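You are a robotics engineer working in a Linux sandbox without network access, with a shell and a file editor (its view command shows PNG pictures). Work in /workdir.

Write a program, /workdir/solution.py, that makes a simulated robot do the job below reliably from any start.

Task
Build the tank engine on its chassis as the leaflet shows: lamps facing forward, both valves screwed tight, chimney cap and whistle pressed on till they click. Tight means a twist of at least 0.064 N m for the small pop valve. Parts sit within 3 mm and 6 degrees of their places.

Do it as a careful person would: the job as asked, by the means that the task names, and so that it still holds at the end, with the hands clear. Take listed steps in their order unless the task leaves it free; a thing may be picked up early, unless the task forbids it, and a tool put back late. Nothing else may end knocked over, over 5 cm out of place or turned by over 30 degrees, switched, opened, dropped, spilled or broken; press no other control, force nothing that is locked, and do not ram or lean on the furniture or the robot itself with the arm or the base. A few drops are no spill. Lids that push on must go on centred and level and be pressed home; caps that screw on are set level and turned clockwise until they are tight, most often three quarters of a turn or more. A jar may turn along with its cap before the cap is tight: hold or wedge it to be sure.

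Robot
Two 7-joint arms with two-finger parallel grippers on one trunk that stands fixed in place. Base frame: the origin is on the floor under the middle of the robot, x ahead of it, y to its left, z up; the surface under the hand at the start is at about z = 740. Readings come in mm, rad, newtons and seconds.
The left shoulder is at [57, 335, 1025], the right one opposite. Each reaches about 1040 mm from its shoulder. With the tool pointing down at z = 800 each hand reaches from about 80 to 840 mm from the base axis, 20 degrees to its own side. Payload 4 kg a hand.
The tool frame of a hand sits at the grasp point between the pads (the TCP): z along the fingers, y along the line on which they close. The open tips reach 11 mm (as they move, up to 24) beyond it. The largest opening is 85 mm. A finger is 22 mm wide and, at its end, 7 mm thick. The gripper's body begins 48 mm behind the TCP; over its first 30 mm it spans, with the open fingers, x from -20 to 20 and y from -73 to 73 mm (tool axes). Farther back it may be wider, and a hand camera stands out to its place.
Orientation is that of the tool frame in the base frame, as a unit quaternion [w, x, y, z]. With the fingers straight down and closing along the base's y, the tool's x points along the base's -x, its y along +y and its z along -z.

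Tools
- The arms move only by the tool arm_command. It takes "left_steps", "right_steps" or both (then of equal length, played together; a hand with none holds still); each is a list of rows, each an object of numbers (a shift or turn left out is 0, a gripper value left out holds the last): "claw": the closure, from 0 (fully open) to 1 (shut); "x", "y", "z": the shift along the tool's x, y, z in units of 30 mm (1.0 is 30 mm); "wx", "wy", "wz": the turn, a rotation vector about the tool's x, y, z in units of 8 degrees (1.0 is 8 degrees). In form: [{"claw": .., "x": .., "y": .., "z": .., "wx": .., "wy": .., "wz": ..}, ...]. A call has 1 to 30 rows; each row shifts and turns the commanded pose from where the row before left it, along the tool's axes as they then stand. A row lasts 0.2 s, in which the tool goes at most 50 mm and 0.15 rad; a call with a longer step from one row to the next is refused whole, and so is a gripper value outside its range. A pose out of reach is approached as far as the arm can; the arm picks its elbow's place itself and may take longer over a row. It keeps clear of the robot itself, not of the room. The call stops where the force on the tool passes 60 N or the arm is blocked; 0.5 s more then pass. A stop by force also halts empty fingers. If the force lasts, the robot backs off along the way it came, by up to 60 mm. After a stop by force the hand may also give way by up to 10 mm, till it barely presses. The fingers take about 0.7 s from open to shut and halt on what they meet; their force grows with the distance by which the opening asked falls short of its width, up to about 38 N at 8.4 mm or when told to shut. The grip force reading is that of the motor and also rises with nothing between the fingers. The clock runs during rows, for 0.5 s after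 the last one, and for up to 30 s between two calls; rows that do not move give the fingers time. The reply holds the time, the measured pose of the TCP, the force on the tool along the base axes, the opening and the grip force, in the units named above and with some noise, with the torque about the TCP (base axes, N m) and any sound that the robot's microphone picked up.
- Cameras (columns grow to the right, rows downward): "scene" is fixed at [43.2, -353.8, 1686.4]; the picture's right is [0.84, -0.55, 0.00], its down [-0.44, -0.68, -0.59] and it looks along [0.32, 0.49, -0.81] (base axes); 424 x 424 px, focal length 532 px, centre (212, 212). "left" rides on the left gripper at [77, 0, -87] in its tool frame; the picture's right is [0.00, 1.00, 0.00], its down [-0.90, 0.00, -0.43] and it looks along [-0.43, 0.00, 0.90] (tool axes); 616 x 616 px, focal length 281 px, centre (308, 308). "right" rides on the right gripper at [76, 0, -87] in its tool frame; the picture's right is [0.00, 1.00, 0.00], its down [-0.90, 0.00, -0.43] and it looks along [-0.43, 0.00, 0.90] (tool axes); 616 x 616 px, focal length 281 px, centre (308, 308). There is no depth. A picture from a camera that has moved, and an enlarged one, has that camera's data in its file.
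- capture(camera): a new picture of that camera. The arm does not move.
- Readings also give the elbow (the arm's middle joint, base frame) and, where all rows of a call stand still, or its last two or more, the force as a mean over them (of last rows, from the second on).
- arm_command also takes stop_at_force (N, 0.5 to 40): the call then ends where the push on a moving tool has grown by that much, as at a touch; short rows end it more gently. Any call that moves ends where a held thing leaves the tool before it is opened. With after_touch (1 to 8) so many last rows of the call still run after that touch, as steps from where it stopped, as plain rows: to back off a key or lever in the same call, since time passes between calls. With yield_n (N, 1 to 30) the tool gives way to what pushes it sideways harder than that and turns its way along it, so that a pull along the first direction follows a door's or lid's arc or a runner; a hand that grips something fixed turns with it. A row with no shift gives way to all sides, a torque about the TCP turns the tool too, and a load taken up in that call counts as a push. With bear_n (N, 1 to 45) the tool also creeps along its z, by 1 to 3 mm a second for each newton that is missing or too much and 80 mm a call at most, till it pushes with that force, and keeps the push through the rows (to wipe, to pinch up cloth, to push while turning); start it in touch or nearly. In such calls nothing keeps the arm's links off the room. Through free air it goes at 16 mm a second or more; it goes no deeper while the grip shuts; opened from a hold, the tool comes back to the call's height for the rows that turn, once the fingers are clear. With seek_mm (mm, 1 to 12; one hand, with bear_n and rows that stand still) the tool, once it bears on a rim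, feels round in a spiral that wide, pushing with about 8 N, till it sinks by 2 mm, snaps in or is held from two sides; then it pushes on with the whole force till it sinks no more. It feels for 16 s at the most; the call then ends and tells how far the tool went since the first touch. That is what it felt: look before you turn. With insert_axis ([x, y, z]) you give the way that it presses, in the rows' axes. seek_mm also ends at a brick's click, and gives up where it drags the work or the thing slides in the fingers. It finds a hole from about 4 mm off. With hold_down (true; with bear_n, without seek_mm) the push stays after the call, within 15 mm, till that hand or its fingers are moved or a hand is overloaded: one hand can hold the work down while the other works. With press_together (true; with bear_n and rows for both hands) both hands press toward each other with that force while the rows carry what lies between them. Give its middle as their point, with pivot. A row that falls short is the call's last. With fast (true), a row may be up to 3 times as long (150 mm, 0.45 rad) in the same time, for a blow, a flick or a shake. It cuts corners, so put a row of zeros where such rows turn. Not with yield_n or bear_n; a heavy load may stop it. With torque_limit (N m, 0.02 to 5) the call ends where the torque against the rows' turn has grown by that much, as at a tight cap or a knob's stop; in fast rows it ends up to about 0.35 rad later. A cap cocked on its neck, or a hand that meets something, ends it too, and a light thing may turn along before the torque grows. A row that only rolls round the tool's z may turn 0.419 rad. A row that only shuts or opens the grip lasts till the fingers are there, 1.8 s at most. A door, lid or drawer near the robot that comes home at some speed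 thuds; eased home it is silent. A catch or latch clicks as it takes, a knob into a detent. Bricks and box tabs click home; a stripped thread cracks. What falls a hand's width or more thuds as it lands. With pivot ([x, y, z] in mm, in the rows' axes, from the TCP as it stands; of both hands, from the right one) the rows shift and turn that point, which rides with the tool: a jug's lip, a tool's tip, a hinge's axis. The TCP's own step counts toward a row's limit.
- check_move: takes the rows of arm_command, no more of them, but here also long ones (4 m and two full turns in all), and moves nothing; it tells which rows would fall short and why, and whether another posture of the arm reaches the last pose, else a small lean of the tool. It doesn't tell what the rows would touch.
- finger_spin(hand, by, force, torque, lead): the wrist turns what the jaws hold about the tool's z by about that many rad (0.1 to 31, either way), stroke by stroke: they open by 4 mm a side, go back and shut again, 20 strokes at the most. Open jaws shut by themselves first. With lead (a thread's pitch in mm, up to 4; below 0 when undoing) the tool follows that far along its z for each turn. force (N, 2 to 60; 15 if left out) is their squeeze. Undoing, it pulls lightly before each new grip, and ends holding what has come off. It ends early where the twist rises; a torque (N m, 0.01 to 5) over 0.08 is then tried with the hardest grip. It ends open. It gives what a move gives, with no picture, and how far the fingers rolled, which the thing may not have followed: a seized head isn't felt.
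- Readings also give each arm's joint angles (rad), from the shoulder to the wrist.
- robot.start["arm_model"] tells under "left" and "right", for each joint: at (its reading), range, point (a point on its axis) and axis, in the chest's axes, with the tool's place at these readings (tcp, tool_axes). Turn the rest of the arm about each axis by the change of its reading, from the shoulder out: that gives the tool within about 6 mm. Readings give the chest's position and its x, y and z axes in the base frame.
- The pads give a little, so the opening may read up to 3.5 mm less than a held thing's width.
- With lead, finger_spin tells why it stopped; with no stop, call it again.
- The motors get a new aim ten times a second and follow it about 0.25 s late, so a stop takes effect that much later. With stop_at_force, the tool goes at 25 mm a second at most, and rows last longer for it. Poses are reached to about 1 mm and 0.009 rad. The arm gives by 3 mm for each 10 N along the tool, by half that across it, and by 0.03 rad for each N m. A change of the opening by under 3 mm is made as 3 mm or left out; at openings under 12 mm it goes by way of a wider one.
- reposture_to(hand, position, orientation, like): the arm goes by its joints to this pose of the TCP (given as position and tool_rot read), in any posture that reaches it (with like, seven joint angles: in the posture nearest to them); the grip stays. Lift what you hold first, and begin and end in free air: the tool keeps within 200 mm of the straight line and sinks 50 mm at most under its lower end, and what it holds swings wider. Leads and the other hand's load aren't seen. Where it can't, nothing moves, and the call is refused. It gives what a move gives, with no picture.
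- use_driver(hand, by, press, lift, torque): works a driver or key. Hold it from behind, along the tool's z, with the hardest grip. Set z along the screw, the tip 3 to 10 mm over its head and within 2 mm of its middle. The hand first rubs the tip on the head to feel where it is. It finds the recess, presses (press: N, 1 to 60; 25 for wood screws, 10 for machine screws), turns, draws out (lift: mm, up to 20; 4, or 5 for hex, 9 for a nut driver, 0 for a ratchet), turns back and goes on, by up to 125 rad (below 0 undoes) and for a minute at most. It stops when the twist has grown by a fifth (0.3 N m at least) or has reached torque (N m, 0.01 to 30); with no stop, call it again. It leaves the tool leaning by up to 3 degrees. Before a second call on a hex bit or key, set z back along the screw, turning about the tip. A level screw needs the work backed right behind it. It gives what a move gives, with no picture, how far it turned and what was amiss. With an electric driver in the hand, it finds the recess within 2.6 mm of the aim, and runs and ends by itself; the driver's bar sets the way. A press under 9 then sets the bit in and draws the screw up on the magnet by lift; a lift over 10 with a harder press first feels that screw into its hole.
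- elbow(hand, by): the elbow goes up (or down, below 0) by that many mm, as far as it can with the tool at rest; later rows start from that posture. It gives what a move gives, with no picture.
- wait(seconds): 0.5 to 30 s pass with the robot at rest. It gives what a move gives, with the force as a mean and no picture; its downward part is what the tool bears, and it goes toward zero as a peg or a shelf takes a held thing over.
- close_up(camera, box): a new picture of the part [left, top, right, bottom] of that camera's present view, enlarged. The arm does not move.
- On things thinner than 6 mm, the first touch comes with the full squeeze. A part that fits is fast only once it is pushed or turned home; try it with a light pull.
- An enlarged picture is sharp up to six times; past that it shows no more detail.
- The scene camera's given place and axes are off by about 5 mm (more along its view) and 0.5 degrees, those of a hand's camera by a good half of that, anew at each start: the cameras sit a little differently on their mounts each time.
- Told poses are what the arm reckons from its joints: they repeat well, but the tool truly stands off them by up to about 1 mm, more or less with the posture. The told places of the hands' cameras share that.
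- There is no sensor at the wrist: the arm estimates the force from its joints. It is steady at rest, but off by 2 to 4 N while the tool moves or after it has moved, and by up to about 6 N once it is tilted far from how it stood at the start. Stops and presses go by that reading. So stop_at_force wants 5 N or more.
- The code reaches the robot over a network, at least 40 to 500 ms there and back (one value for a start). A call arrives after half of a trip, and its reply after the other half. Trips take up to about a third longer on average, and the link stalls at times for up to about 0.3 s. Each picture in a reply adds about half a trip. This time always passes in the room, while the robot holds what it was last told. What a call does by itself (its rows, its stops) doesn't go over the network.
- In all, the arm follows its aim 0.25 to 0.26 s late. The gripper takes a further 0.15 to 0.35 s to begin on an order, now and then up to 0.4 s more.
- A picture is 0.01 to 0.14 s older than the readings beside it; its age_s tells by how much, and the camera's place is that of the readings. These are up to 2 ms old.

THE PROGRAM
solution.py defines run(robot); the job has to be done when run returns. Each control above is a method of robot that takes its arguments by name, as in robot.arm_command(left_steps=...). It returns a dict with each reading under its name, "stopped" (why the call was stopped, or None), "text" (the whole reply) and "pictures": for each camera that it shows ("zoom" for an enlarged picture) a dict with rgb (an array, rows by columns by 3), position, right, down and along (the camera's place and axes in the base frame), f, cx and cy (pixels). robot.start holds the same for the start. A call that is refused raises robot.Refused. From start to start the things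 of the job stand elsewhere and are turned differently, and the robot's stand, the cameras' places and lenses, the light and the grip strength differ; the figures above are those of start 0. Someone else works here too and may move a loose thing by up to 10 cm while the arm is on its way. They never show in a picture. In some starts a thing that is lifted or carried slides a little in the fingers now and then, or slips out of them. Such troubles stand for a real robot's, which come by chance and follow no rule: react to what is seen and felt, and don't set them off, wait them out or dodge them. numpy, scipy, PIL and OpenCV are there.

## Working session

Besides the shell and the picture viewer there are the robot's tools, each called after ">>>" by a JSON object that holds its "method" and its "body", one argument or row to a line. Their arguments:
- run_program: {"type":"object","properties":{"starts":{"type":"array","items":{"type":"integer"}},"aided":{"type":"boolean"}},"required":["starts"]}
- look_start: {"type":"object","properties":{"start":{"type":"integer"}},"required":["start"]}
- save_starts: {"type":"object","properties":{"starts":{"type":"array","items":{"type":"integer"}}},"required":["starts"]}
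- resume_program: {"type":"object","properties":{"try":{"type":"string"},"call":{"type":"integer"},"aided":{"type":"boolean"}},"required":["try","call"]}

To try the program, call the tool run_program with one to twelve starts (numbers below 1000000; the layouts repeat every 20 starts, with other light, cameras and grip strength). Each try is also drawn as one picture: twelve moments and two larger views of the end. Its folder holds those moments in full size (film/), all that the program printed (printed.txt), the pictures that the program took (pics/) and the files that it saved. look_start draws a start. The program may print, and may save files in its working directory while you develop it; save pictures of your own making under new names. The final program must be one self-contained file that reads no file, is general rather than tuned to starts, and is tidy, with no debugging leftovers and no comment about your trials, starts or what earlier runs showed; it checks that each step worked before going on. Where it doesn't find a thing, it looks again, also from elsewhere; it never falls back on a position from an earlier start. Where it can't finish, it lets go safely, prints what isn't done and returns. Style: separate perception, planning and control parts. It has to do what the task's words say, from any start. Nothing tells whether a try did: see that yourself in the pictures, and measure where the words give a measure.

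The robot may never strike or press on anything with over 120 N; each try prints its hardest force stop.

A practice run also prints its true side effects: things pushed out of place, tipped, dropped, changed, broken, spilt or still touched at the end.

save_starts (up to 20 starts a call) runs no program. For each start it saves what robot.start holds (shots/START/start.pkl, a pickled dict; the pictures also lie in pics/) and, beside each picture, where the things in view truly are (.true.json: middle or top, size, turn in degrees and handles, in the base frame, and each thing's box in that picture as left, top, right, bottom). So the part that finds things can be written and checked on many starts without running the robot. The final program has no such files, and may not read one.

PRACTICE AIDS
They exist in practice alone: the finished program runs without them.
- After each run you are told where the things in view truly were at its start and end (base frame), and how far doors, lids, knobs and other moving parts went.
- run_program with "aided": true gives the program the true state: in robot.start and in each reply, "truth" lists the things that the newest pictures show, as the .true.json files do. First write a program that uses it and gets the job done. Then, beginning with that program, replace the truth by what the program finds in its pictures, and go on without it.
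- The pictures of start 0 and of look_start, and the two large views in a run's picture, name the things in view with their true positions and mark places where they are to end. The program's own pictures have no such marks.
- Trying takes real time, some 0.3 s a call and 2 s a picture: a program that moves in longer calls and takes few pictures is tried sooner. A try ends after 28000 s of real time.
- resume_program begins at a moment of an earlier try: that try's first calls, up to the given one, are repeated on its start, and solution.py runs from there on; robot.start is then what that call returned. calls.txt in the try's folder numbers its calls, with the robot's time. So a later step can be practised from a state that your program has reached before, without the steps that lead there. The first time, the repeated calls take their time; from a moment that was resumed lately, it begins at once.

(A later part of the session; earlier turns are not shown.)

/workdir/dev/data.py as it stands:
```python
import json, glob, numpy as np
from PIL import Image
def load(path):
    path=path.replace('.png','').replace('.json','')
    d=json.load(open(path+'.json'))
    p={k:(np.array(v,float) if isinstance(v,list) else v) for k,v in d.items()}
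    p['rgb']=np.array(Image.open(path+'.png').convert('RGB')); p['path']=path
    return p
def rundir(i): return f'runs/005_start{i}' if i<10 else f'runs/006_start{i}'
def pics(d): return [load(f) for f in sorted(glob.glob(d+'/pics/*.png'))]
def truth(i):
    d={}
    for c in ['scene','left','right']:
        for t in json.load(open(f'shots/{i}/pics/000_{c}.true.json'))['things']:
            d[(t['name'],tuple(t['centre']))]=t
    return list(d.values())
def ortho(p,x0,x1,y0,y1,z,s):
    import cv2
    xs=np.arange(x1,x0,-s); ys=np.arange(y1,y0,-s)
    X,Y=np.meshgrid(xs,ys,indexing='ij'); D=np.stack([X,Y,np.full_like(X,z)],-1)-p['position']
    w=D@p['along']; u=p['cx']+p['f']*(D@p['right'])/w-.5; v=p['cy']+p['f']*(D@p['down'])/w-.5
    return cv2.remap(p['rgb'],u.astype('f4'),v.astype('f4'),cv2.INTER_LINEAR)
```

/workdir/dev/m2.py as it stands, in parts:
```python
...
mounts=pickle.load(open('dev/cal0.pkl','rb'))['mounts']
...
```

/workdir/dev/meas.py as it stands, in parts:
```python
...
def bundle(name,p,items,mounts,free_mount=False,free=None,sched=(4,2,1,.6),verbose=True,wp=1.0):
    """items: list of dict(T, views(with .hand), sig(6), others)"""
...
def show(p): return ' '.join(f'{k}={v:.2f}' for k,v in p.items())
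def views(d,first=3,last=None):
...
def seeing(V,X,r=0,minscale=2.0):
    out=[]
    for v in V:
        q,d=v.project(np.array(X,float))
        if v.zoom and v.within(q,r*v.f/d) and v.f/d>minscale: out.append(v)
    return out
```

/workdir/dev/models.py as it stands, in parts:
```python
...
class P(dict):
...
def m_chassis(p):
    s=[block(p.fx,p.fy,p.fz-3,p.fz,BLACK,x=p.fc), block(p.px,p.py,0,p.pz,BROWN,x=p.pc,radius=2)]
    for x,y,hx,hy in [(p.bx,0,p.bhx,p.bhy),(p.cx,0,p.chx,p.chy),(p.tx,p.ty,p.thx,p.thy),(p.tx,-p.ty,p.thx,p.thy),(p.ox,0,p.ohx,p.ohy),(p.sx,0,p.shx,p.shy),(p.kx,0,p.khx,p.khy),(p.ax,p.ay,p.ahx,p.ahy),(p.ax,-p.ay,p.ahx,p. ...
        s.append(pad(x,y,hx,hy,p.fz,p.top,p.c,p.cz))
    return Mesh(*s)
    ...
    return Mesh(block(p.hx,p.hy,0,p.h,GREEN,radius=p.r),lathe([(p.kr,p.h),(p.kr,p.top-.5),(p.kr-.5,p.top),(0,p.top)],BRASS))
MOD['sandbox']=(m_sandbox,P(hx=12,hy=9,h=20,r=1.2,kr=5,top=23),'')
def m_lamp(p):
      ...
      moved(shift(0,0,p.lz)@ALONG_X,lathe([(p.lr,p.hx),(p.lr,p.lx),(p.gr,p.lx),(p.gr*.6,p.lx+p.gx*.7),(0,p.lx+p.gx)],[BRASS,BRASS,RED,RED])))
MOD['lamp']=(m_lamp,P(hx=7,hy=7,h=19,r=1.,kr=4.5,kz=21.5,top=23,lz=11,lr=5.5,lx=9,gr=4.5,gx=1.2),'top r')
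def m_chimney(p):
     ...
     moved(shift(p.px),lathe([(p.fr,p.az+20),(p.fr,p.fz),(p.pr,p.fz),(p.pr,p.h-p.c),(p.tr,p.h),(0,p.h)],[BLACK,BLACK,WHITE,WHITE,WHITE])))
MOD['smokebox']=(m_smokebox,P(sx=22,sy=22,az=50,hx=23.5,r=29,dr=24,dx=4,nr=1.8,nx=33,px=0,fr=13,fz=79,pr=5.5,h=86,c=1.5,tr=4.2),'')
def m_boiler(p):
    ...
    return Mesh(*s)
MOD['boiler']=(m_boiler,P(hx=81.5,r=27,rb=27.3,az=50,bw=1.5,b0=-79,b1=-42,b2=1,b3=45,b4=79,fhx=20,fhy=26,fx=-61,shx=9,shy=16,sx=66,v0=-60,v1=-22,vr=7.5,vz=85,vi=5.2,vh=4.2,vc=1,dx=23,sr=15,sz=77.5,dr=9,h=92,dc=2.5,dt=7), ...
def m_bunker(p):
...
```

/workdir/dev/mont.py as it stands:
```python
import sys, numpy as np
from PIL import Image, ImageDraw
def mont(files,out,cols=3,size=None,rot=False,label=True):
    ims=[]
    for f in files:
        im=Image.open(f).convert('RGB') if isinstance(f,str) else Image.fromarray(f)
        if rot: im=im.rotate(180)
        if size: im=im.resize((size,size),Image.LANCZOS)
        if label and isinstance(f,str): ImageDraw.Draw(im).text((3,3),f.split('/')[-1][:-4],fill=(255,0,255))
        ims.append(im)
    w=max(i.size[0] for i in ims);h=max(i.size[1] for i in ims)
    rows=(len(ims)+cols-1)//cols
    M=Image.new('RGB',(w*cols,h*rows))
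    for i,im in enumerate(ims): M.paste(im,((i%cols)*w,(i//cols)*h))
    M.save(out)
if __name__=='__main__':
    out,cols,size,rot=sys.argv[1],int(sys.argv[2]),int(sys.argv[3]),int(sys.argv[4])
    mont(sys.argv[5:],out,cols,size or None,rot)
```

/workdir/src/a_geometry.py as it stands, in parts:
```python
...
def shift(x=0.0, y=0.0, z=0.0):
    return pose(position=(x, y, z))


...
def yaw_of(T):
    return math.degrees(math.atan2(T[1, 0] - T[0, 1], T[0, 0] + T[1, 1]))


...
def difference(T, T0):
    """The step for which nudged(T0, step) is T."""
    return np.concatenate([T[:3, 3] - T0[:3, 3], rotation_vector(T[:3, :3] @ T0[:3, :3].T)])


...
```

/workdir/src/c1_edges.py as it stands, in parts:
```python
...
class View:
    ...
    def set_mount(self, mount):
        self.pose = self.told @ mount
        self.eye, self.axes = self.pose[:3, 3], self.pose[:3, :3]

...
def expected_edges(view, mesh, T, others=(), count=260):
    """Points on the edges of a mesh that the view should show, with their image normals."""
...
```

```bash
cd /workdir && cat dev/meas.py dev/m1.py dev/m2.py
```

```text
import sys,pickle,os; sys.path.insert(0,'dev')
from data import *; from mont import mont
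for f in ['src/a_geometry.py','src/c1_edges.py','dev/models.py']: exec(open(f).read())
np.set_printoptions(precision=2,suppress=True,linewidth=160)
def overlay(view,mesh,T,others=(),crop=True,size=400,gain=1):
    e=expected_edges(view,mesh,T,others,count=500)
    if len(e.pixels)==0: return np.zeros((size,size,3),'u1')
    c=(e.pixels.min(0)+e.pixels.max(0))/2; h=(e.pixels.max(0)-e.pixels.min(0)).max()*0.56
    s=size/(2*h); M=np.array([[s,0,size/2-s*(c[0]-.5)-.5],[0,s,size/2-s*(c[1]-.5)-.5]])
    im=cv2.warpAffine(view.rgb,M,(size,size),flags=cv2.INTER_CUBIC)
    if gain!=1: im=(255*(im/255.)**(1/gain)).astype('u1')
    for q in (e.pixels-c)*s+size/2: im[min(int(q[1]),size-1),min(int(q[0]),size-1)]=(255,0,255)
    return im[::-1,::-1].copy()
def bundle(name,p,items,mounts,free_mount=False,free=None,sched=(4,2,1,.6),verbose=True,wp=1.0):
    """items: list of dict(T, views(with .hand), sig(6), others)"""
    fn,p0,fixed=MOD[name]; keys=[k for k in p if k not in fixed.split()] if free is None else free
    hands=sorted(mounts); n=len(keys)+6*len(items)+6*len(hands); pstart=dict(p)
    for it in items: it.setdefault('T0',it['T'].copy())
    for reach in sched:
        mesh=fn(p); dm=[(fn(P({**p,k:p[k]+.01})).ends-mesh.ends)/.01 for k in keys]
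        E=[]
        for i,it in enumerate(items):
            for v in it['views']:
                v.set_mount(mounts[v.hand]); e=expected_edges(v,mesh,it['T'],it.get('others',()),count=500)
                if len(e.points)>20:
                    e=measured_edges(e,reach); D=np.stack([d[e.edge,0]*(1-e.along[:,None])+d[e.edge,1]*e.along[:,None] for d in dm],1) if keys else np.zeros((len(e.points),0,3))
                    E.append((i,e,D))
        dp=np.zeros(len(keys))
        for spread in np.geomspace(reach*.6,reach*.2,6):
            H=np.zeros((n,n)); b=np.zeros(n); sup=[]
            for i,e,D in E:
                e.view.set_mount(mounts[e.view.hand]); T=items[i]['T']
                r,w,g,pts,s=edge_errors(e._replace(points=e.points+np.einsum('nkd,k->nd',D,dp)),T,spread)
                J=np.zeros((len(r),n)); J[:,:len(keys)]=np.einsum('nkd,nd->nk',D,g@T[:3,:3])
                o=len(keys)+6*i; J[:,o:o+3]=g; J[:,o+3:o+6]=np.cross(pts-T[:3,3],g)
                o=len(keys)+6*len(items)+6*hands.index(e.view.hand); A=e.view.told[:3,:3]
                J[:,o:o+3]=-g@A; J[:,o+3:o+6]=-np.cross(pts-e.view.eye,g)@A
                w=w/(spread*3)**2; H+=J.T@(J*w[:,None]); b+=J.T@(w*r); sup.append(s.mean())
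            k=len(keys); H[:k,:k]+=np.eye(k)*wp*(1+(reach>1.5)*reach**2*2); b[:k]-=(dp+np.array([p[q]-pstart[q] for q in keys]))*wp
            for i,it in enumerate(items):
                o=k+6*i; I=1/np.array(it['sig'])**2; H[o:o+6,o:o+6]+=np.diag(I); b[o:o+6]-=I*difference(it['T'],it['T0'])
            for j,h in enumerate(hands):
                o=k+6*len(items)+6*j; I=1/np.array([3,3,3,.006,.006,.006])**2
                if free_mount: H[o:o+6,o:o+6]+=np.diag(I); b[o:o+6]-=I*difference(mounts[h],np.eye(4))
                else: H[o:o+6,o:o+6]+=np.diag(I)*1e10
            d=np.linalg.solve(H,b); dp+=d[:k]
            for i,it in enumerate(items): it['T']=nudged(it['T'],d[k+6*i:k+6*i+6])
            for j,h in enumerate(hands): mounts[h]=nudged(mounts[h],d[k+6*len(items)+6*j:][:6])
        for q,dd in zip(keys,dp): p[q]+=dd
        if verbose and reach==sched[-1]: print(name,reach,'support',np.array(sup))
    return p
def show(p): return ' '.join(f'{k}={v:.2f}' for k,v in p.items())
def views(d,first=3,last=None):
    out=[];hand=None; cams={}
    for p in pics(d)[:last]:
        t=p['path'].split('_')[-1]
        if t!='zoom': cams[t]=p['position']
        hand=min(cams,key=lambda c:np.linalg.norm(cams[c]-p['position']))
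        if hand=='scene': continue
        v=View(p); v.hand=hand; v.zoom=t=='zoom'; v.path=p['path']; out.append(v)
    return out
def seeing(V,X,r=0,minscale=2.0):
    out=[]
    for v in V:
        q,d=v.project(np.array(X,float))
        if v.zoom and v.within(q,r*v.f/d) and v.f/d>minscale: out.append(v)
    return out
exec(open('dev/meas.py').read())
V=views('runs/007_start0',last=140)+views('runs/005_start0')+views('runs/004_start0')
mounts=pickle.load(open('dev/cal0.pkl','rb'))['mounts']
vs=[v for v in V if v.zoom and any(v in seeing(V,X,20,1.3) for X in ([380,120,825],[382,240,825],[386,360,825]))]
print(len(vs))
it=dict(T=shift(382.5,238,749)@turn(Z,-92),views=vs,sig=[2,2,.01,1e-4,1e-4,.02])
p=P(MOD['chassis'][1]); 
for kv in "fx=167.92 fy=54.92 fz=73.04 fc=1.72 px=184.20 py=60.90 pz=9.33 pc=0.00 top=80.00 c=2.40 cz=2.4 bx=-141.02 bhx=16.36 bhy=47.90 cx=-89.93 chx=22.30 chy=47.90 tx=1.60 ty=41.34 thx=55.76 thy=7.53 ox=-39.67 ohx=14.50 ohy=20.47 sx=84.27 shx=3.59 shy=10.50 kx=125.67 khx=16.40 khy=16.44 ax=115.78 ay=43.30 ahx=6.51 ahy=3.57 lx=160.8 ly=42.34 lh=1.5".split():
    k,v=kv.split('='); p[k]=float(v)*(1.017 if k not in('top','fz','pz') else 1)
    if k in('fc','bx','cx','tx','ox','sx','kx','ax','lx'): p[k]-=1.72*1.017
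for h in mounts: mounts[h]=shift(0,0,-mounts[h][2,3]+.3)@mounts[h]
it['T']=shift(382.3,236.6,749)@turn(Z,-92)
fr=[k for k in p if k not in('fc','top','c','cz')]
bundle('chassis',p,[it],mounts,True,free=[],sched=(5,4,3,2,2,1.5),verbose=False)
bundle('chassis',p,[it],mounts,True,free=fr,sched=(1.5,1,1,1),verbose=False,wp=.1)
bundle('chassis',p,[it],mounts,True,sched=(.8,.8,.7),wp=.1)
print(show(p)); print(it['T'][:3,3],yaw_of(it['T']))
for h in mounts: d=difference(mounts[h],np.eye(4)); print(h,d[:3],np.degrees(d[3:]))
pickle.dump(dict(mounts=mounts,chassis=dict(p),T=it['T']),open('dev/cal0.pkl','wb'))
# per-view pose to see the spread from kinematic error
for v in vs:
    j=dict(T=it['T'].copy(),views=[v],sig=[2,2,.01,1e-4,1e-4,.02]); bundle('chassis',p,[j],mounts,False,free=[],sched=(1.5,.7),verbose=False)
    print(v.hand,v.eye.round(),difference(j['T'],it['T'])[:2],round(yaw_of(j['T'])-yaw_of(it['T']),2))
exec(open('dev/meas.py').read())
V=views('runs/007_start0',last=140)+views('runs/004_start0')
mounts=pickle.load(open('dev/cal0.pkl','rb'))['mounts']
for v in V: v.set_mount(mounts[v.hand])
def up(x,y,yaw,z=749): return shift(x,y,z)@turn(Z,yaw)
def lie(x,y,yaw,z,mid,roll=0): return shift(x,y,z)@turn(Z,yaw)@turn(Y,90)@turn(Z,roll)@shift(0,0,-mid)
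U=[3,3,.5,1e-4,1e-4,.1]; RS=[3,3,.5,1e-4,1e-4,1e-4]; F=[3,3,2,.1,.1,.2]
jobs={'sandbox':([up(427,-2,169),up(451,-75,-178)],U),'lamp':([up(283,-10,-73)],U),'chimney':([up(320,-12,0)],RS),'dome':([up(540,-31,0)],RS),
'smokebox':([up(269,65,84)],U),'lid':([up(281,507,0),up(261,438,0)],RS),'tank':([up(318,500,-90),up(378,500,-90)],U),'coal':([up(442,512,0)],U),
'bunker':([up(520,525,0)],U),'cab':([up(521,378,0)],U),'boiler':([up(505,206,-90)],U),'rack':([up(510,50,-90)],U)}
if __name__=='__main__' and len(sys.argv)>1 and sys.argv[1]=='loc':
    Z4=[v for v in V if '004_start0' in v.path and v.zoom]
    for k,uv,z in [(0,(330,258),756),(0,(442,278),756),(0,(217,234),756),(1,(296,232),756),(1,(322,150),756),(1,(252,356),756),(3,(297,255),750),(9,(222,268),756),(9,(432,226),756),(2,(204,243),761),(2,(476,243),761),(4,(322,93),752),(4,(527,251),756),(4,(116,392),758),(4,(357,598),760)]:
        print(k,Z4[k].on_level(np.array([616-uv[0],616-uv[1]],float),z))
jobs['valve']=([lie(488.1,26.8,78.6,756,16.5,30),lie(489.2,-54.6,160,756,16.5,30)],F)
jobs['whistle']=([lie(253.2,-35.1,-79.6,756,13.2)],F)
jobs['cap']=([up(578.7,-105.2,0,738)],[3,3,2,.02,.02,1e-4])
jobs['rack']=([up(508.1,46.9,-90)],U)
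jobs['roof']=([shift(491.5,-196.5,747)@turn(Z,45)@turn(X,0)],[4,4,4,.1,.1,.1])
BIG=['smokebox','boiler','roof','cab','bunker','coal','tank','rack']
state=pickle.load(open('dev/par.pkl','rb')) if os.path.exists('dev/par.pkl') else {}
def items_of(name):
    Ts,sig=jobs[name]; mesh=MOD[name][0](MOD[name][1])
    its=[]
    for T in Ts:
        vs=seeing(V,apply(T,mesh.middle),mesh.radius*.5,2.0 if mesh.radius>40 else 4)
        its.append(dict(T=T,views=vs,sig=sig))
    return its
if __name__=='__main__' and sys.argv[1]!='loc':
    ims=[]
    for name in sys.argv[1].split(','):
        p=P(MOD[name][1]); its=items_of(name)
        bundle(name,p,its,mounts,free=[],sched=(6,4,3,2),verbose=False)
        if name in BIG: bundle(name,p,its,mounts,sched=(4,3,2,2,1.5),verbose=False)
        for it in its: print(it['T'][:3,3],it['T'][:3,2],yaw_of(it['T']))
        base=[it['T'] for it in its]
        its=[dict(T=it['T'].copy(),views=[v],sig=[1,1,.3,.003,.003,.003]) for it in its for v in it['views']]
        bundle(name,p,its,mounts,free=[],sched=(3,2,1.2),verbose=False)
        bundle(name,p,its,mounts,sched=(1.4,1.2,1,1,.8,.6,.6),wp=2)
        if len(sys.argv)>4:
            for it in its: print(it['views'][0].path[5:8],it['views'][0].eye.round(),it['views'][0].axes[:,2],difference(it['T'],it['T0'])[:3])
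        print(show(p)); state[name]=(dict(p),base)
        allv=[(v,it['T']) for it in its for v in it['views']]
        allv.sort(key=lambda a:-a[0].f/np.linalg.norm(a[0].eye-a[1][:3,3]))
        pick=[]
        for v,T in allv:
            d=unit(apply(inverse(T),v.eye))
            if all(d@e<.93 for e,_,_ in pick): pick.append((d,v,T))
        pick=sorted(pick,key=lambda a:a[0][2])[:int(sys.argv[2])]
        row=[overlay(v,MOD[name][0](p),T,size=int(sys.argv[3]),gain=1.8 if name in('smokebox','chimney','coal','roof') else 1) for _,v,T in pick]
        ims+=row+[row[0]*0]*(int(sys.argv[2])-len(row))
    pickle.dump(state,open('dev/par.pkl','wb'))
    mont(ims,'view/a.png',int(sys.argv[2]))
```

View /workdir/start0/pics/000_scene.png

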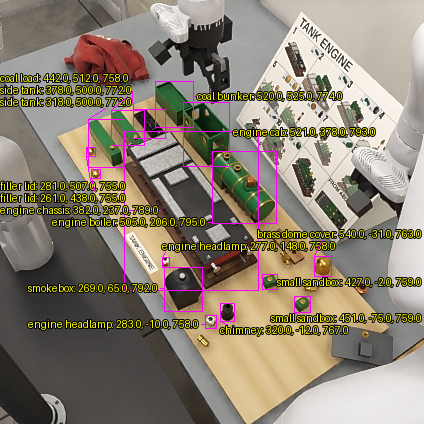

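```bash
cd /workdir && ls runs/003_start0/pics | grep png; ls runs/005_start0/pics | grep png; python3 dev/mont.py view/b.png 3 600 1 $(ls runs/003_start0/pics/*zoom.png | head -6)
```

```text
000_left.png
000_right.png
000_scene.png
002_left.png
004_left.png
005_zoom.png
006_zoom.png
008_zoom.png
009_zoom.png
010_zoom.png
011_zoom.png
012_zoom.png
013_zoom.png
014_zoom.png
015_zoom.png
016_zoom.png
018_zoom.png
000_left.png
000_right.png
000_scene.png
003_right.png
004_zoom.png
007_right.png
008_zoom.png
009_zoom.png
010_zoom.png
011_zoom.png
012_zoom.png
016_left.png
017_zoom.png
019_left.png
020_zoom.png
023_left.png
024_zoom.png
027_left.png
028_zoom.png
```

```bash
cd /workdir && python3 dev/mont.py view/b.png 3 560 1 runs/003_start0/pics/0{08,09,10,11,12,13,14,15,16}_zoom.png
```

```text
(no output)
```

View /workdir/view/b.png

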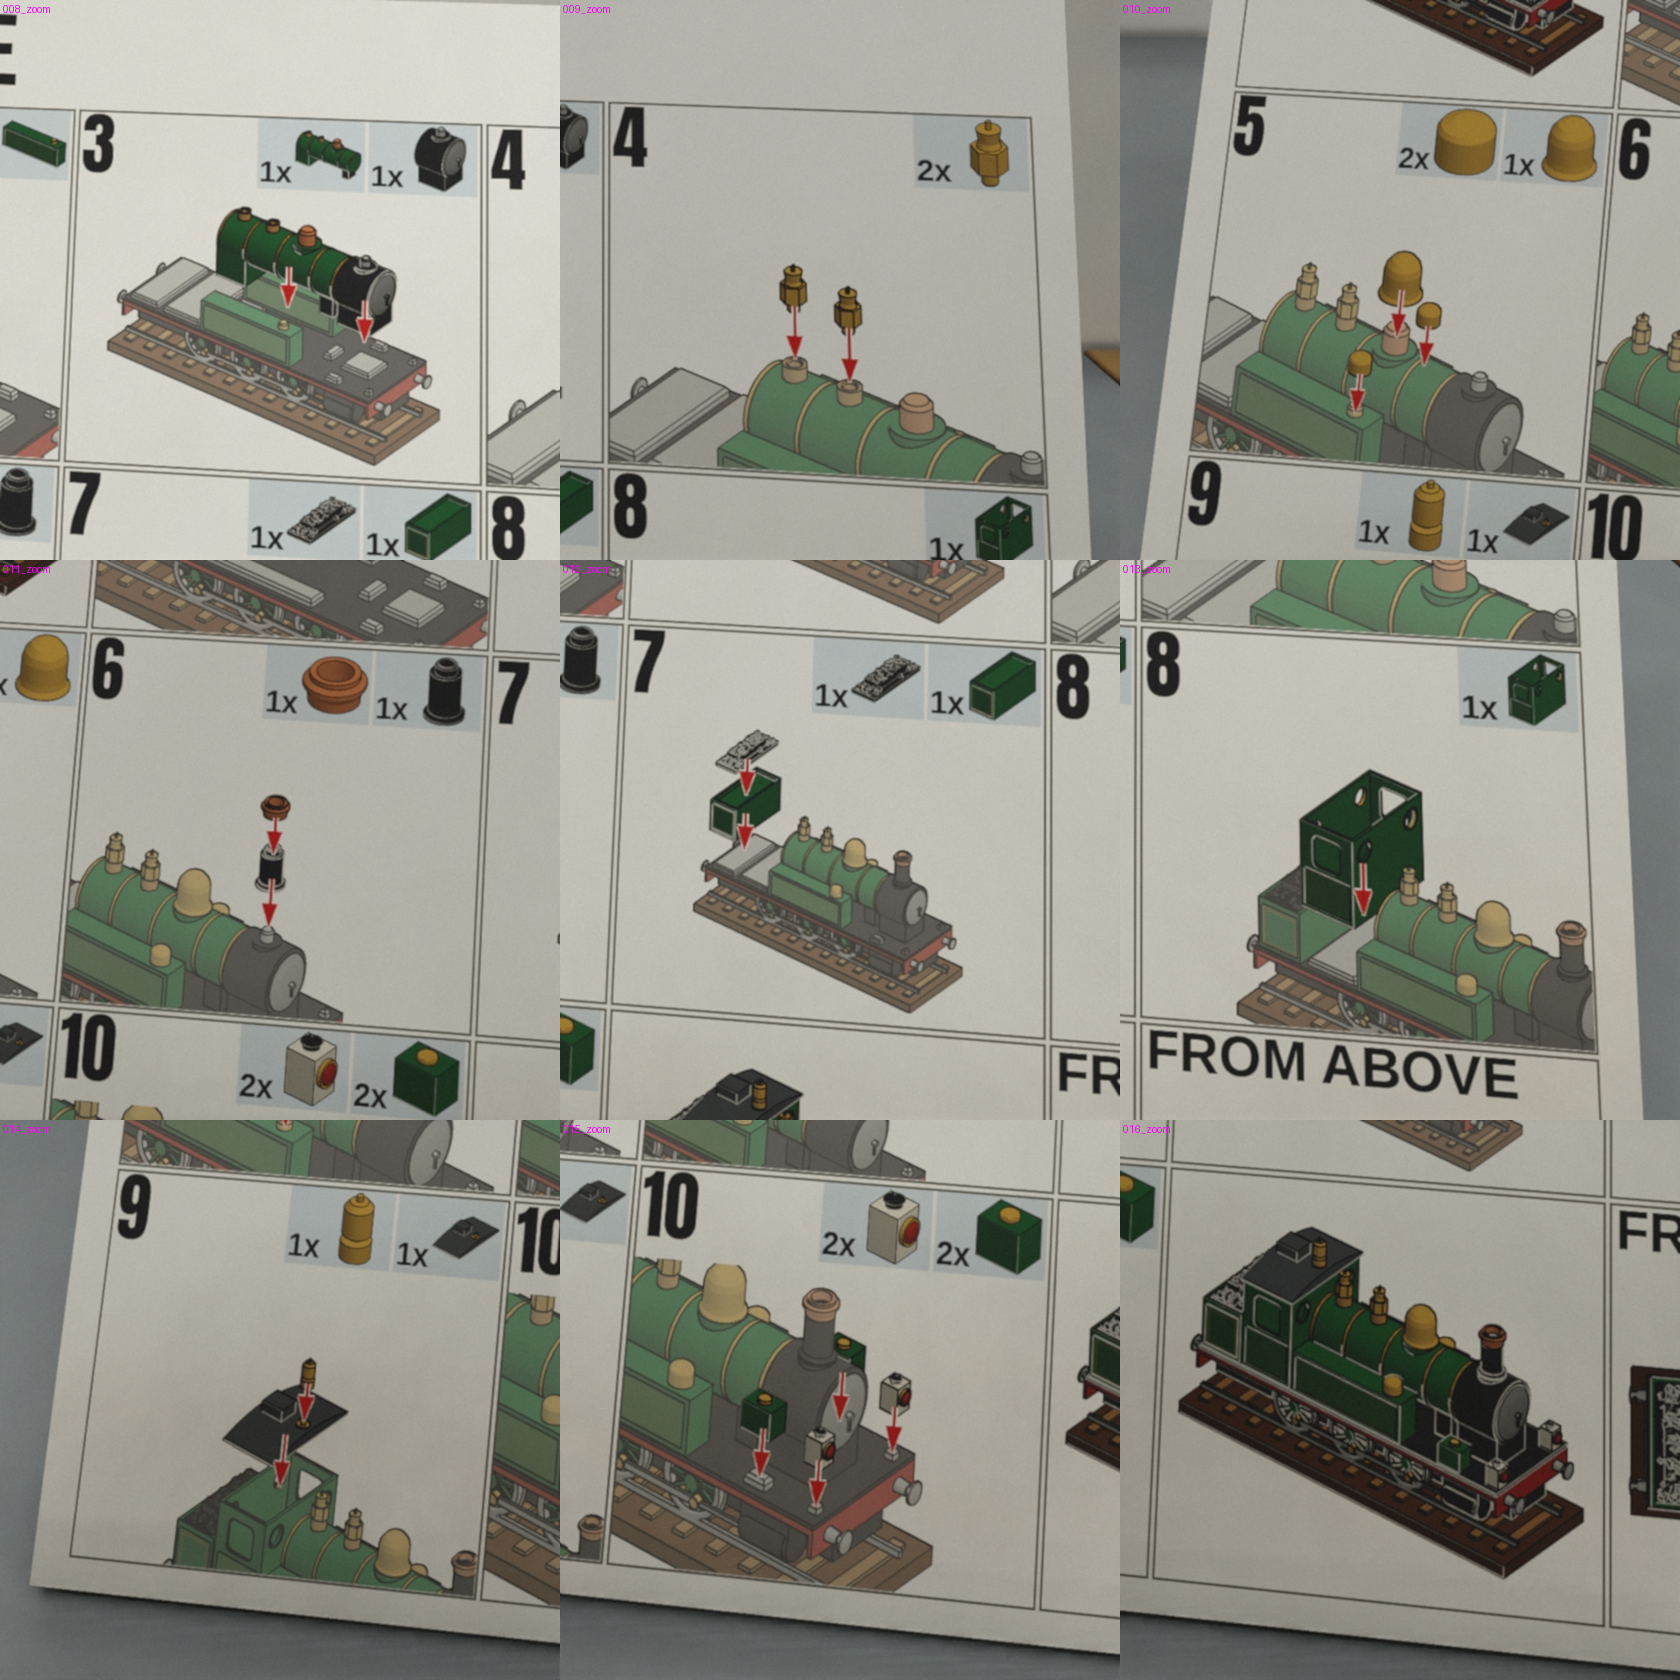

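```bash
cd /workdir && cp dev/cal0.pkl dev/cal0_b.pkl && time python3 dev/m1.py && grep -A18 "^== 0\|^start 0\|^0$" view/truth.txt | head -40; head -30 view/truth.txt
```

```text
22
chassis 0.7 support [0.24 0.47 0.24 0.39 0.3  0.52 0.62 0.53 0.64 0.73 0.58 0.53 0.69 0.58 0.53 0.5  0.39 0.58 0.55 0.59 0.57 0.53]
fx=171.15 fy=55.97 fz=72.74 fc=0.00 px=187.60 py=62.07 pz=9.78 pc=0.64 top=80.00 c=1.67 cz=3.86 bx=-145.36 bhx=16.73 bhy=48.94 cx=-93.30 chx=22.82 chy=48.93 tx=0.01 ty=42.14 thx=56.97 thy=7.69 ox=-42.11 ohx=14.85 ohy=20.81 sx=84.19 shx=3.72 shy=10.81 kx=126.35 khx=16.72 khy=16.77 ax=116.29 ay=44.09 ahx=6.66 ahy=3.75 lx=162.50 ly=42.15 lh=1.79
[382.54 236.33 749.  ] -92.04458030743395
left [ 1.99  4.2  -0.63] [ 0.07 -0.09 -0.12]
right [ 0.19 -0.52 -0.19] [0.18 0.54 0.16]
right [ 346.  122. 1041.] [-0.06  0.86] 0.03
right [ 346.  122. 1041.] [-0.05 -0.03] -0.05
right [ 383.   83. 1041.] [0.03 0.12] 0.04
right [ 383.   83. 1041.] [0.14 2.13] 0.02
right [ 384.  157. 1041.] [-0.02  1.27] 0.07
right [ 384.  157. 1041.] [0.   0.53] 0.06
left [ 348.  252. 1064.] [0.06 0.01] -0.02
left [ 349.  252. 1064.] [0.08 0.06] 0.02
left [ 349.  252. 1064.] [0.02 0.05] -0.01
left [ 383.  284. 1064.] [-0.06 -0.  ] 0.03
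left [ 383.  284. 1064.] [-0.02  0.04] 0.06
left [ 383.  284. 1064.] [-0.06  0.02] 0.04
left [ 388.  286. 1063.] [-0.1  -0.02] 0.02
left [ 388.  286. 1063.] [-0.05  0.06] 0.04
left [ 388.  286. 1063.] [-0.07  0.03] 0.05
left [ 381.  216. 1064.] [-0.06 -0.43] 0.02
left [ 381.  216. 1064.] [-0.05 -0.45] 0.01
left [ 347.  472. 1109.] [-0.03 -0.15] -0.09
left [ 466.  473. 1110.] [-0.27  0.23] -0.1
left [ 466.  202. 1109.] [-0.03  0.05] -0.02
left [ 348.  201. 1108.] [0.09 0.03] -0.0
left [ 327.  482. 1019.] [ 0.15 -0.02] -0.02
0 [457.0, 294.4, 1033.8] [531.6, -110.3, 1020.9] [  43.2 -353.8 1686.4] 532.2 281.4 (616, 616, 3) [0.1, 0.1, 1024.9]
     brass dome cover (540.0, -31.0, 763.0) [29.0, 29.0, 29.0] 34.0 0 [749.0, 778.0] 
     chimney (320.0, -12.0, 767.0) [20.0, 20.0, 36.0] -54.0 0 [749.0, 785.0] 
     coal bunker (520.0, 525.0, 774.0) [44.0, 108.0, 50.0] 0.0 0 [749.0, 799.0] 
     coal load (442.0, 512.0, 758.0) [37.0, 101.0, 19.0] 0.0 0 [749.0, 768.0] 
     engine boiler (505.0, 206.0, 795.0) [163.0, 54.0, 92.0] -90.0 0 [749.0, 841.0] 
     engine cab (521.0, 378.0, 793.0) [56.0, 108.0, 88.0] 0.0 0 [749.0, 837.0] 
     engine chassis (382.0, 237.0, 789.0) [373.0, 124.0, 80.0] -92.0 0 [749.0, 829.0] 
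     engine headlamp (277.0, 148.0, 758.0) [14.0, 14.0, 19.0] -118.0 0 [749.0, 768.0] 
     engine headlamp (283.0, -10.0, 758.0) [14.0, 14.0, 19.0] -73.0 0 [749.0, 768.0] 
     filler lid (261.0, 438.0, 755.0) [18.0, 18.0, 12.0] -39.0 0 [749.0, 761.0] 
     filler lid (281.0, 507.0, 755.0) [18.0, 18.0, 12.0] 27.0 0 [749.0, 761.0] 
     side tank (318.0, 500.0, 772.0) [124.0, 26.0, 47.0] -90.0 0 [749.0, 796.0] 
     side tank (378.0, 500.0, 772.0) [124.0, 26.0, 47.0] -90.0 0 [749.0, 796.0] 
     small sandbox (427.0, -2.0, 759.0) [24.0, 18.0, 20.0] 169.0 0 [749.0, 769.0] 
     small sandbox (451.0, -75.0, 759.0) [24.0, 18.0, 20.0] -178.0 0 [749.0, 769.0] 
     smokebox (269.0, 65.0, 792.0) [47.0, 58.0, 86.0] 84.0 0 [749.0, 835.0] 
1 [405.3, 216.9, 1113.0] [435.7, -147.4, 1055.0] [ 105.1  680.7 1600.1] 468.4 281.4 (616, 616, 3) [-0.3, 0.1, 1024.8]
     brass dome cover (564.0, 8.0, 763.0) [29.0, 29.0, 29.0] -48.0 0 [749.0, 778.0] 
     chimney (473.0, -16.0, 767.0) [20.0, 20.0, 36.0] -27.0 0 [749.0, 785.0] 
     coal bunker (620.0, 525.0, 774.0) [44.0, 108.0, 50.0] 0.0 0 [749.0, 799.0] 
     coal load (524.0, 504.0, 758.0) [37.0, 101.0, 19.0] -1.0 0 [749.0, 768.0] 
     engine boiler (605.0, 206.0, 795.0) [163.0, 54.0, 92.0] -90.0 0 [749.0, 841.0] 
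     engine cab (621.0, 378.0, 793.0) [56.0, 108.0, 88.0] 0.0 0 [749.0, 837.0] 
     engine chassis (465.0, 200.0, 789.0) [373.0, 124.0, 80.0] -90.0 0 [749.0, 829.0] 
     engine headlamp (371.0, 42.0, 758.0) [14.0, 14.0, 19.0] -47.0 0 [749.0, 768.0] 
     engine headlamp (380.0, 96.0, 758.0) [14.0, 14.0, 19.0] 128.0 0 [749.0, 768.0] 
     filler lid (364.0, 530.0, 755.0) [18.0, 18.0, 12.0] -90.0 0 [749.0, 761.0] 
     filler lid (375.0, 451.0, 755.0) [18.0, 18.0, 12.0] -137.0 0 [749.0, 761.0] 
     side tank (418.0, 500.0, 772.0) [124.0, 26.0, 47.0] -90.0 0 [749.0, 796.0] 
real	0m11.219s
user	0m15.906s
sys	0m0.459s
```

```bash
cd /workdir && cat > /tmp/o1.py <<'E'
exec(open('dev/meas.py').read())
V=views('runs/007_start0',last=140)+views('runs/005_start0')+views('runs/004_start0')
c=pickle.load(open('dev/cal0.pkl','rb')); mounts=c['mounts']
vs=[v for v in V if v.zoom and any(v in seeing(V,X,20,1.3) for X in ([380,120,825],[382,240,825],[386,360,825]))]
m=m_chassis(P(c['chassis']))
ims=[]
for v in [vs[i] for i in (1,3,4,5,15,20)]:
    v.set_mount(mounts[v.hand]); e=expected_edges(v,m,c['T'],count=700)
    im=v.rgb.copy()
    for q in e.pixels: im[int(q[1]),int(q[0])]=(255,0,255)
    ims.append(im[::-1,::-1].copy())
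mont(ims,'view/a.png',3)
E
python3 /tmp/o1.py
```

```text
(no output)
```

View /workdir/view/a.png

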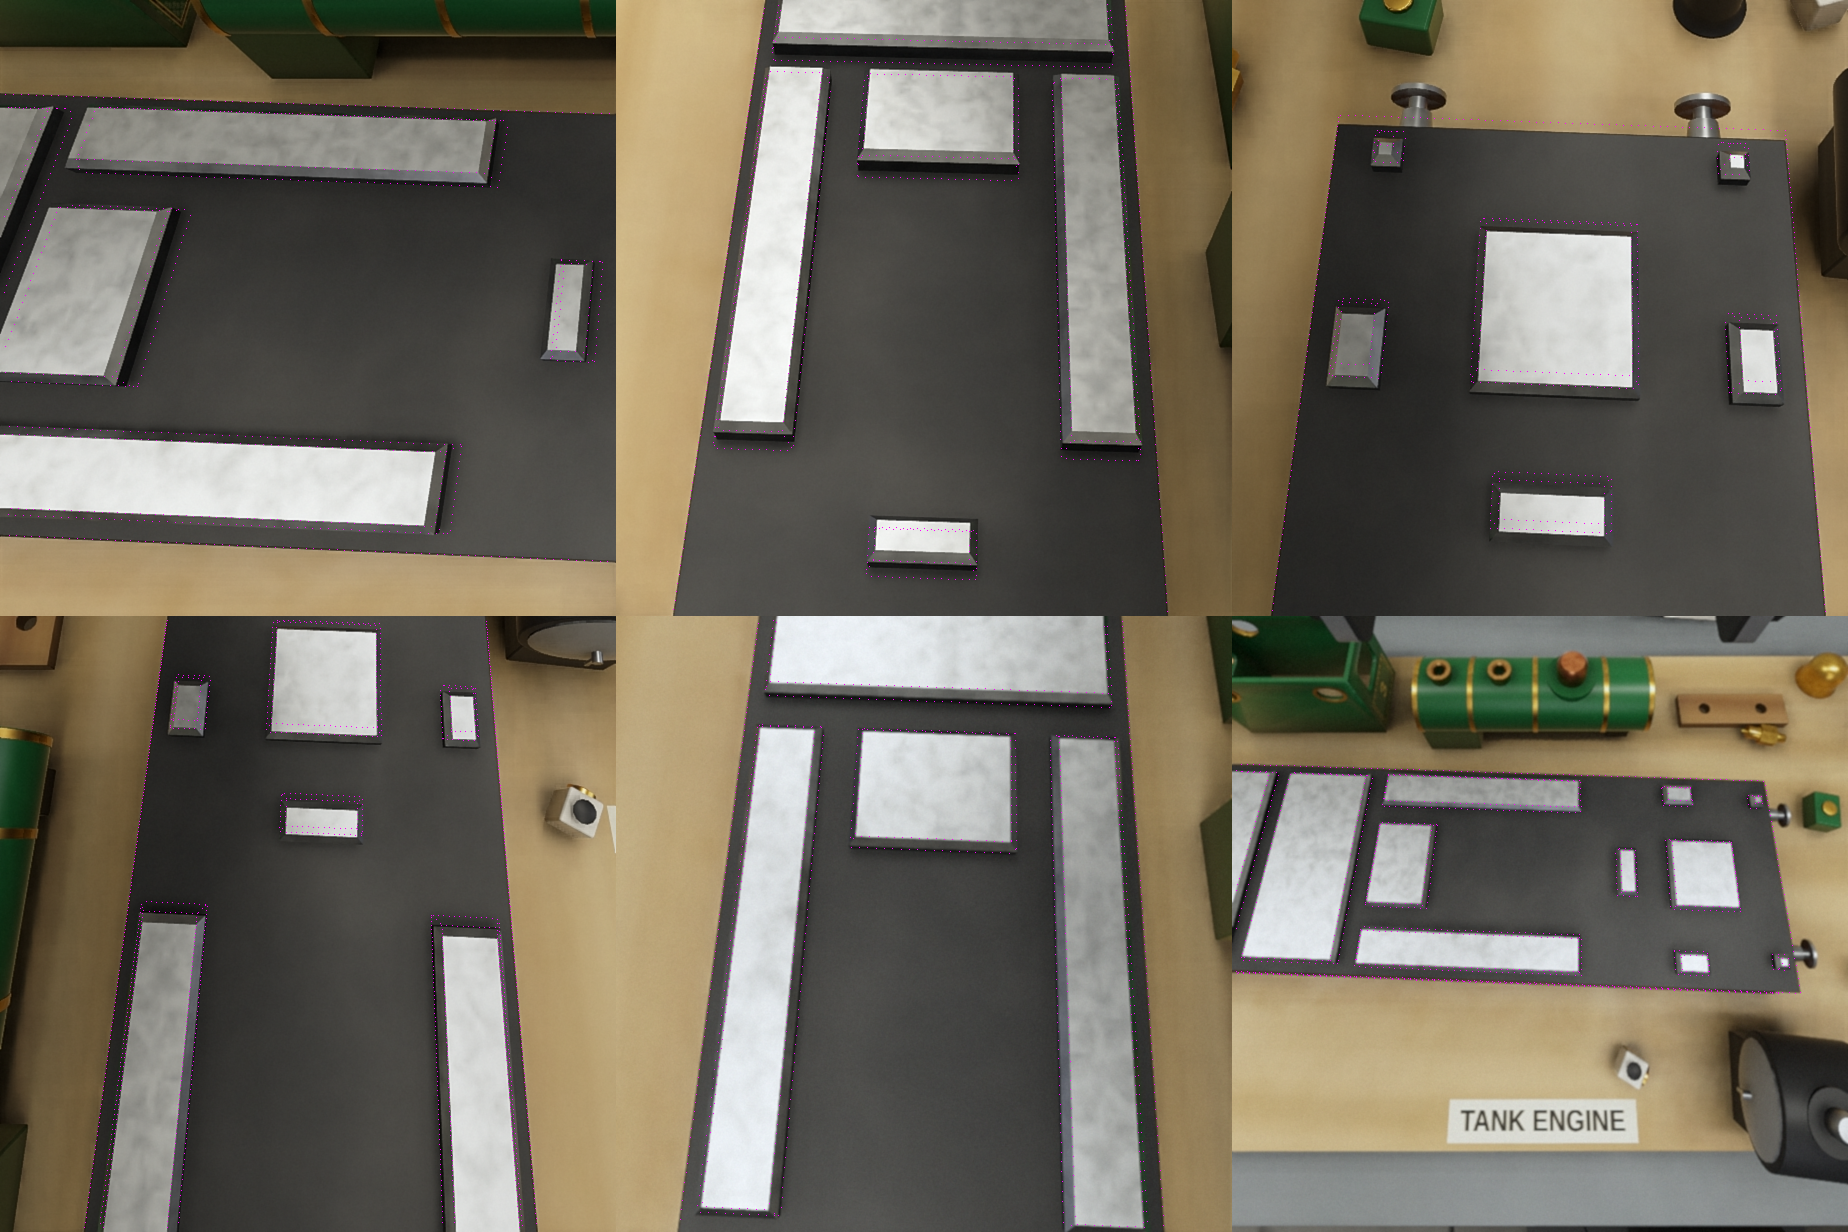

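```bash
cd /workdir && cat > dev/m1.py <<'E'
exec(open('dev/meas.py').read())
V=views('runs/007_start0',last=140)+views('runs/005_start0')+views('runs/004_start0')
c=pickle.load(open('dev/cal0_b.pkl','rb')); mounts=c['mounts']
vs=[v for v in V if v.zoom and any(v in seeing(V,X,20,1.3) for X in ([380,120,825],[382,240,825],[386,360,825]))]
sig=[2,2,.5,1e-4,1e-4,.02]
its=[dict(T=shift(0,2*(h=='right'))@c['T'],views=[v for v in vs if v.hand==h],sig=sig) for h in ('left','right')]
p=P(c['chassis']); p.update(c=2.,cz=2.,fz=74)
fr=[k for k in p if k not in('fc','top','c','cz')]
bundle('chassis',p,its,mounts,True,free=[],sched=(2,2,1.5,1),verbose=False)
bundle('chassis',p,its,mounts,True,free=fr,sched=(1.5,1,1,1),verbose=False,wp=.1)
bundle('chassis',p,its,mounts,True,sched=(.8,.8,.7),wp=.1)
print(show(p))
for it in its: print(it['T'][:3,3],yaw_of(it['T']))
for h in mounts: d=difference(mounts[h],np.eye(4)); print(h,d[:3],np.degrees(d[3:]))
pickle.dump(dict(mounts=mounts,chassis=dict(p),T=its[0]['T'],TR=its[1]['T']),open('dev/cal0.pkl','wb'))
for it in its:
  for v in it['views']:
    j=dict(T=it['T'].copy(),views=[v],sig=[2,2,.01,1e-4,1e-4,.02]); bundle('chassis',p,[j],mounts,False,free=[],sched=(1.5,.7),verbose=False)
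    print(v.hand,v.eye.round(),difference(j['T'],it['T'])[:2],round(yaw_of(j['T'])-yaw_of(it['T']),2))
E
python3 dev/m1.py
```

```text
chassis 0.7 support [0.62 0.49 0.61 0.73 0.59 0.54 0.7  0.59 0.55 0.53 0.48 0.59 0.56 0.54 0.53 0.56 0.65 0.65 0.51 0.71 0.62 0.65]
fx=171.18 fy=55.99 fz=72.81 fc=0.00 px=187.54 py=62.06 pz=0.47 pc=2.28 top=80.00 c=1.81 cz=3.89 bx=-145.44 bhx=16.76 bhy=48.91 cx=-93.30 chx=22.78 chy=48.92 tx=-0.02 ty=42.14 thx=56.89 thy=7.71 ox=-42.12 ohx=14.78 ohy=20.77 sx=84.23 shx=3.70 shy=10.75 kx=126.33 khx=16.70 khy=16.74 ax=116.33 ay=44.15 ahx=6.70 ahy=3.71 lx=162.53 ly=42.15 lh=1.72
[382.49 236.27 748.55] -92.04453411446758
[382.42 238.76 749.02] -91.90921517122705
left [ 2.16  3.57 -0.32] [-0.03 -0.13 -0.14]
right [ 1.12 -0.84 -0.37] [ 0.07  0.36 -0.02]
left [ 348.  252. 1063.] [0.15 0.02] -0.04
left [ 348.  252. 1063.] [0.12 0.08] 0.04
left [ 348.  252. 1063.] [0.06 0.02] 0.02
left [ 383.  285. 1064.] [-0.05 -0.06] 0.04
left [ 383.  285. 1064.] [-0.02  0.05] 0.05
left [ 383.  285. 1064.] [-0.02  0.04] 0.06
left [ 388.  287. 1063.] [-0.1  -0.07] 0.03
left [ 388.  287. 1063.] [-0.06  0.06] 0.02
left [ 388.  287. 1063.] [-0.03  0.06] 0.07
left [ 381.  215. 1063.] [-0.06 -0.37] 0.01
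left [ 381.  215. 1063.] [-0.01 -0.3 ] 0.02
left [ 346.  473. 1109.] [-0.02 -0.17] -0.09
left [ 466.  473. 1109.] [-0.36  0.24] -0.16
left [ 466.  202. 1108.] [-0.04  0.03] -0.01
left [ 348.  201. 1107.] [-0.03  0.  ] -0.04
left [ 327.  482. 1019.] [ 0.07 -0.11] -0.05
right [ 346.  123. 1041.] [0.01 0.06] -0.01
right [ 346.  123. 1041.] [-0.04  0.03] -0.01
right [ 382.   83. 1041.] [0.09 0.  ] -0.04
right [ 382.   83. 1041.] [0.02 0.02] -0.02
right [ 385.  157. 1041.] [-0.04 -0.04] 0.01
right [ 385.  157. 1041.] [-0.03 -0.06] 0.02
```

```bash
cd /workdir && python3 - <<'E'
s=open('dev/m2.py').read()
s=s.replace("for v in V: v.set_mount(mounts[v.hand])","for v in V:\n    v.told=(shift(-.3,-1.7,0) if v.hand=='right' else shift(-.3,.7,.4))@v.told; v.set_mount(mounts[v.hand])")
open('dev/m2.py','w').write(s)
s=open('dev/models.py').read()
s=s.replace("P(hx=81.5,r=27,rb=27.3,az=50,bw=1.5,b0=-79,b1=-42,b2=1,b3=45,b4=79,fhx=20,fhy=26,fx=-61,shx=9,shy=16,sx=66,v0=-60,v1=-22,vr=7.5,vz=85,vi=5.2,vh=4.2,vc=1,dx=23,sr=15,sz=77.5,dr=9,h=92,dc=2.5,dt=7),''",
"P(hx=81.5,r=27,rb=27.3,az=47,bw=1.5,b0=-79,b1=-42,b2=1,b3=45,b4=79,fhx=20,fhy=26,fx=-61.5,shx=9,shy=16,sx=64.5,v0=-61.5,v1=-22,vr=7.7,vz=83,vi=5.2,vh=4.2,vc=1,dx=25.5,sr=15,sz=76.5,dr=9.7,h=92,dc=2.5,dt=7),'fhx fhy shx shy'")
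s=s.replace("P(sx=22,sy=22,az=50,hx=23.5,r=29,dr=24,dx=4,nr=1.8,nx=33,px=0,fr=13,fz=79,pr=5.5,h=86,c=1.5,tr=4.2),''","P(sx=22,sy=22,az=46,hx=23.5,r=29,dr=24,dx=4,nr=1.8,nx=33,px=0,fr=13,fz=76,pr=6,h=86,c=1.5,tr=4.2),''")
s=s.replace("P(hx=12,hy=9,h=20,r=1.2,kr=5,top=23),''","P(hx=12,hy=9,h=18,r=1.2,kr=5,top=21.5),'r'")
s=s.replace("P(hx=7,hy=7,h=19,r=1.,kr=4.5,kz=21.5,top=23,lz=11,lr=5.5,lx=9,gr=4.5,gx=1.2),'top r'","P(hx=7,hy=7,h=17,r=1.,kr=4.5,kz=20,top=21.5,lz=9.7,lr=5.5,lx=9,gr=4.5,gx=1.2),'top r'")
open('dev/models.py','w').write(s)
E
time python3 dev/m2.py valve,whistle,cap,lamp 5 360
```

```text
[485.33  10.34 756.21] [0.21 0.98 0.01] 130.98446692057757
[504.86 -62.95 756.02] [-0.93  0.37 -0.  ] -142.17677813714383
valve 0.6 support [0.78 0.78 0.76 0.76 0.82 0.79 0.73 0.72 0.74 0.75 0.77 0.72 0.74 0.72 0.72 0.68 0.72 0.76 0.74 0.78 0.78 0.77 0.7  0.7 ]
valve 0.6 support [0.78 0.78 0.76 0.75 0.83 0.79 0.73 0.73 0.74 0.75 0.77 0.72 0.74 0.73 0.72 0.68 0.73 0.76 0.74 0.78 0.78 0.77 0.7  0.71]
rs=3.69 c=0.72 z0=7.96 rh=8.16 z1=20.07 r1=5.44 r2=4.45 z2=23.16 r3=5.45 z3=29.06 rp=1.10 h=33.06
[250.24 -24.26 755.32] [ 0.19 -0.98  0.  ] -70.07363020599203
whistle 0.6 support [0.76 0.76 0.74 0.73 0.75 0.76 0.65 0.79 0.78 0.74 0.74 0.86 0.85]
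whistle 0.6 support [0.76 0.76 0.73 0.72 0.75 0.76 0.65 0.79 0.79 0.74 0.74 0.86 0.85]
r=6.46 z0=7.09 rg=3.47 z1=10.00 r1=6.12 z2=21.09 r3=3.56 z3=23.67 rp=1.50 h=26.06
[ 580.35 -107.98  739.53] [-0.02  0.01  1.  ] 0.00112652008796711
cap 0.6 support [0.79 0.82 0.82 0.72 0.74 0.74 0.73]
cap 0.6 support [0.79 0.82 0.82 0.72 0.74 0.76 0.73]
ri=7.20 r0=10.20 z0=5.79 r1=12.55 z1=8.53 r2=10.04 z2=10.46 h=12.25
[283.37 -10.26 750.56] [-0.  0.  1.] -73.25590329693672
lamp 0.6 support [0.72 0.74 0.65 0.65 0.72 0.73 0.65 0.64 0.56 0.55 0.7  0.68 0.66 0.69]
lamp 0.6 support [0.72 0.74 0.65 0.66 0.72 0.73 0.66 0.64 0.56 0.55 0.7  0.68 0.66 0.69]
hx=7.13 hy=7.12 h=17.14 r=1.00 kr=4.53 kz=19.95 top=21.50 lz=9.62 lr=5.49 lx=9.04 gr=4.33 gx=1.29
real	0m22.058s
user	0m29.531s
sys	0m1.479s
```

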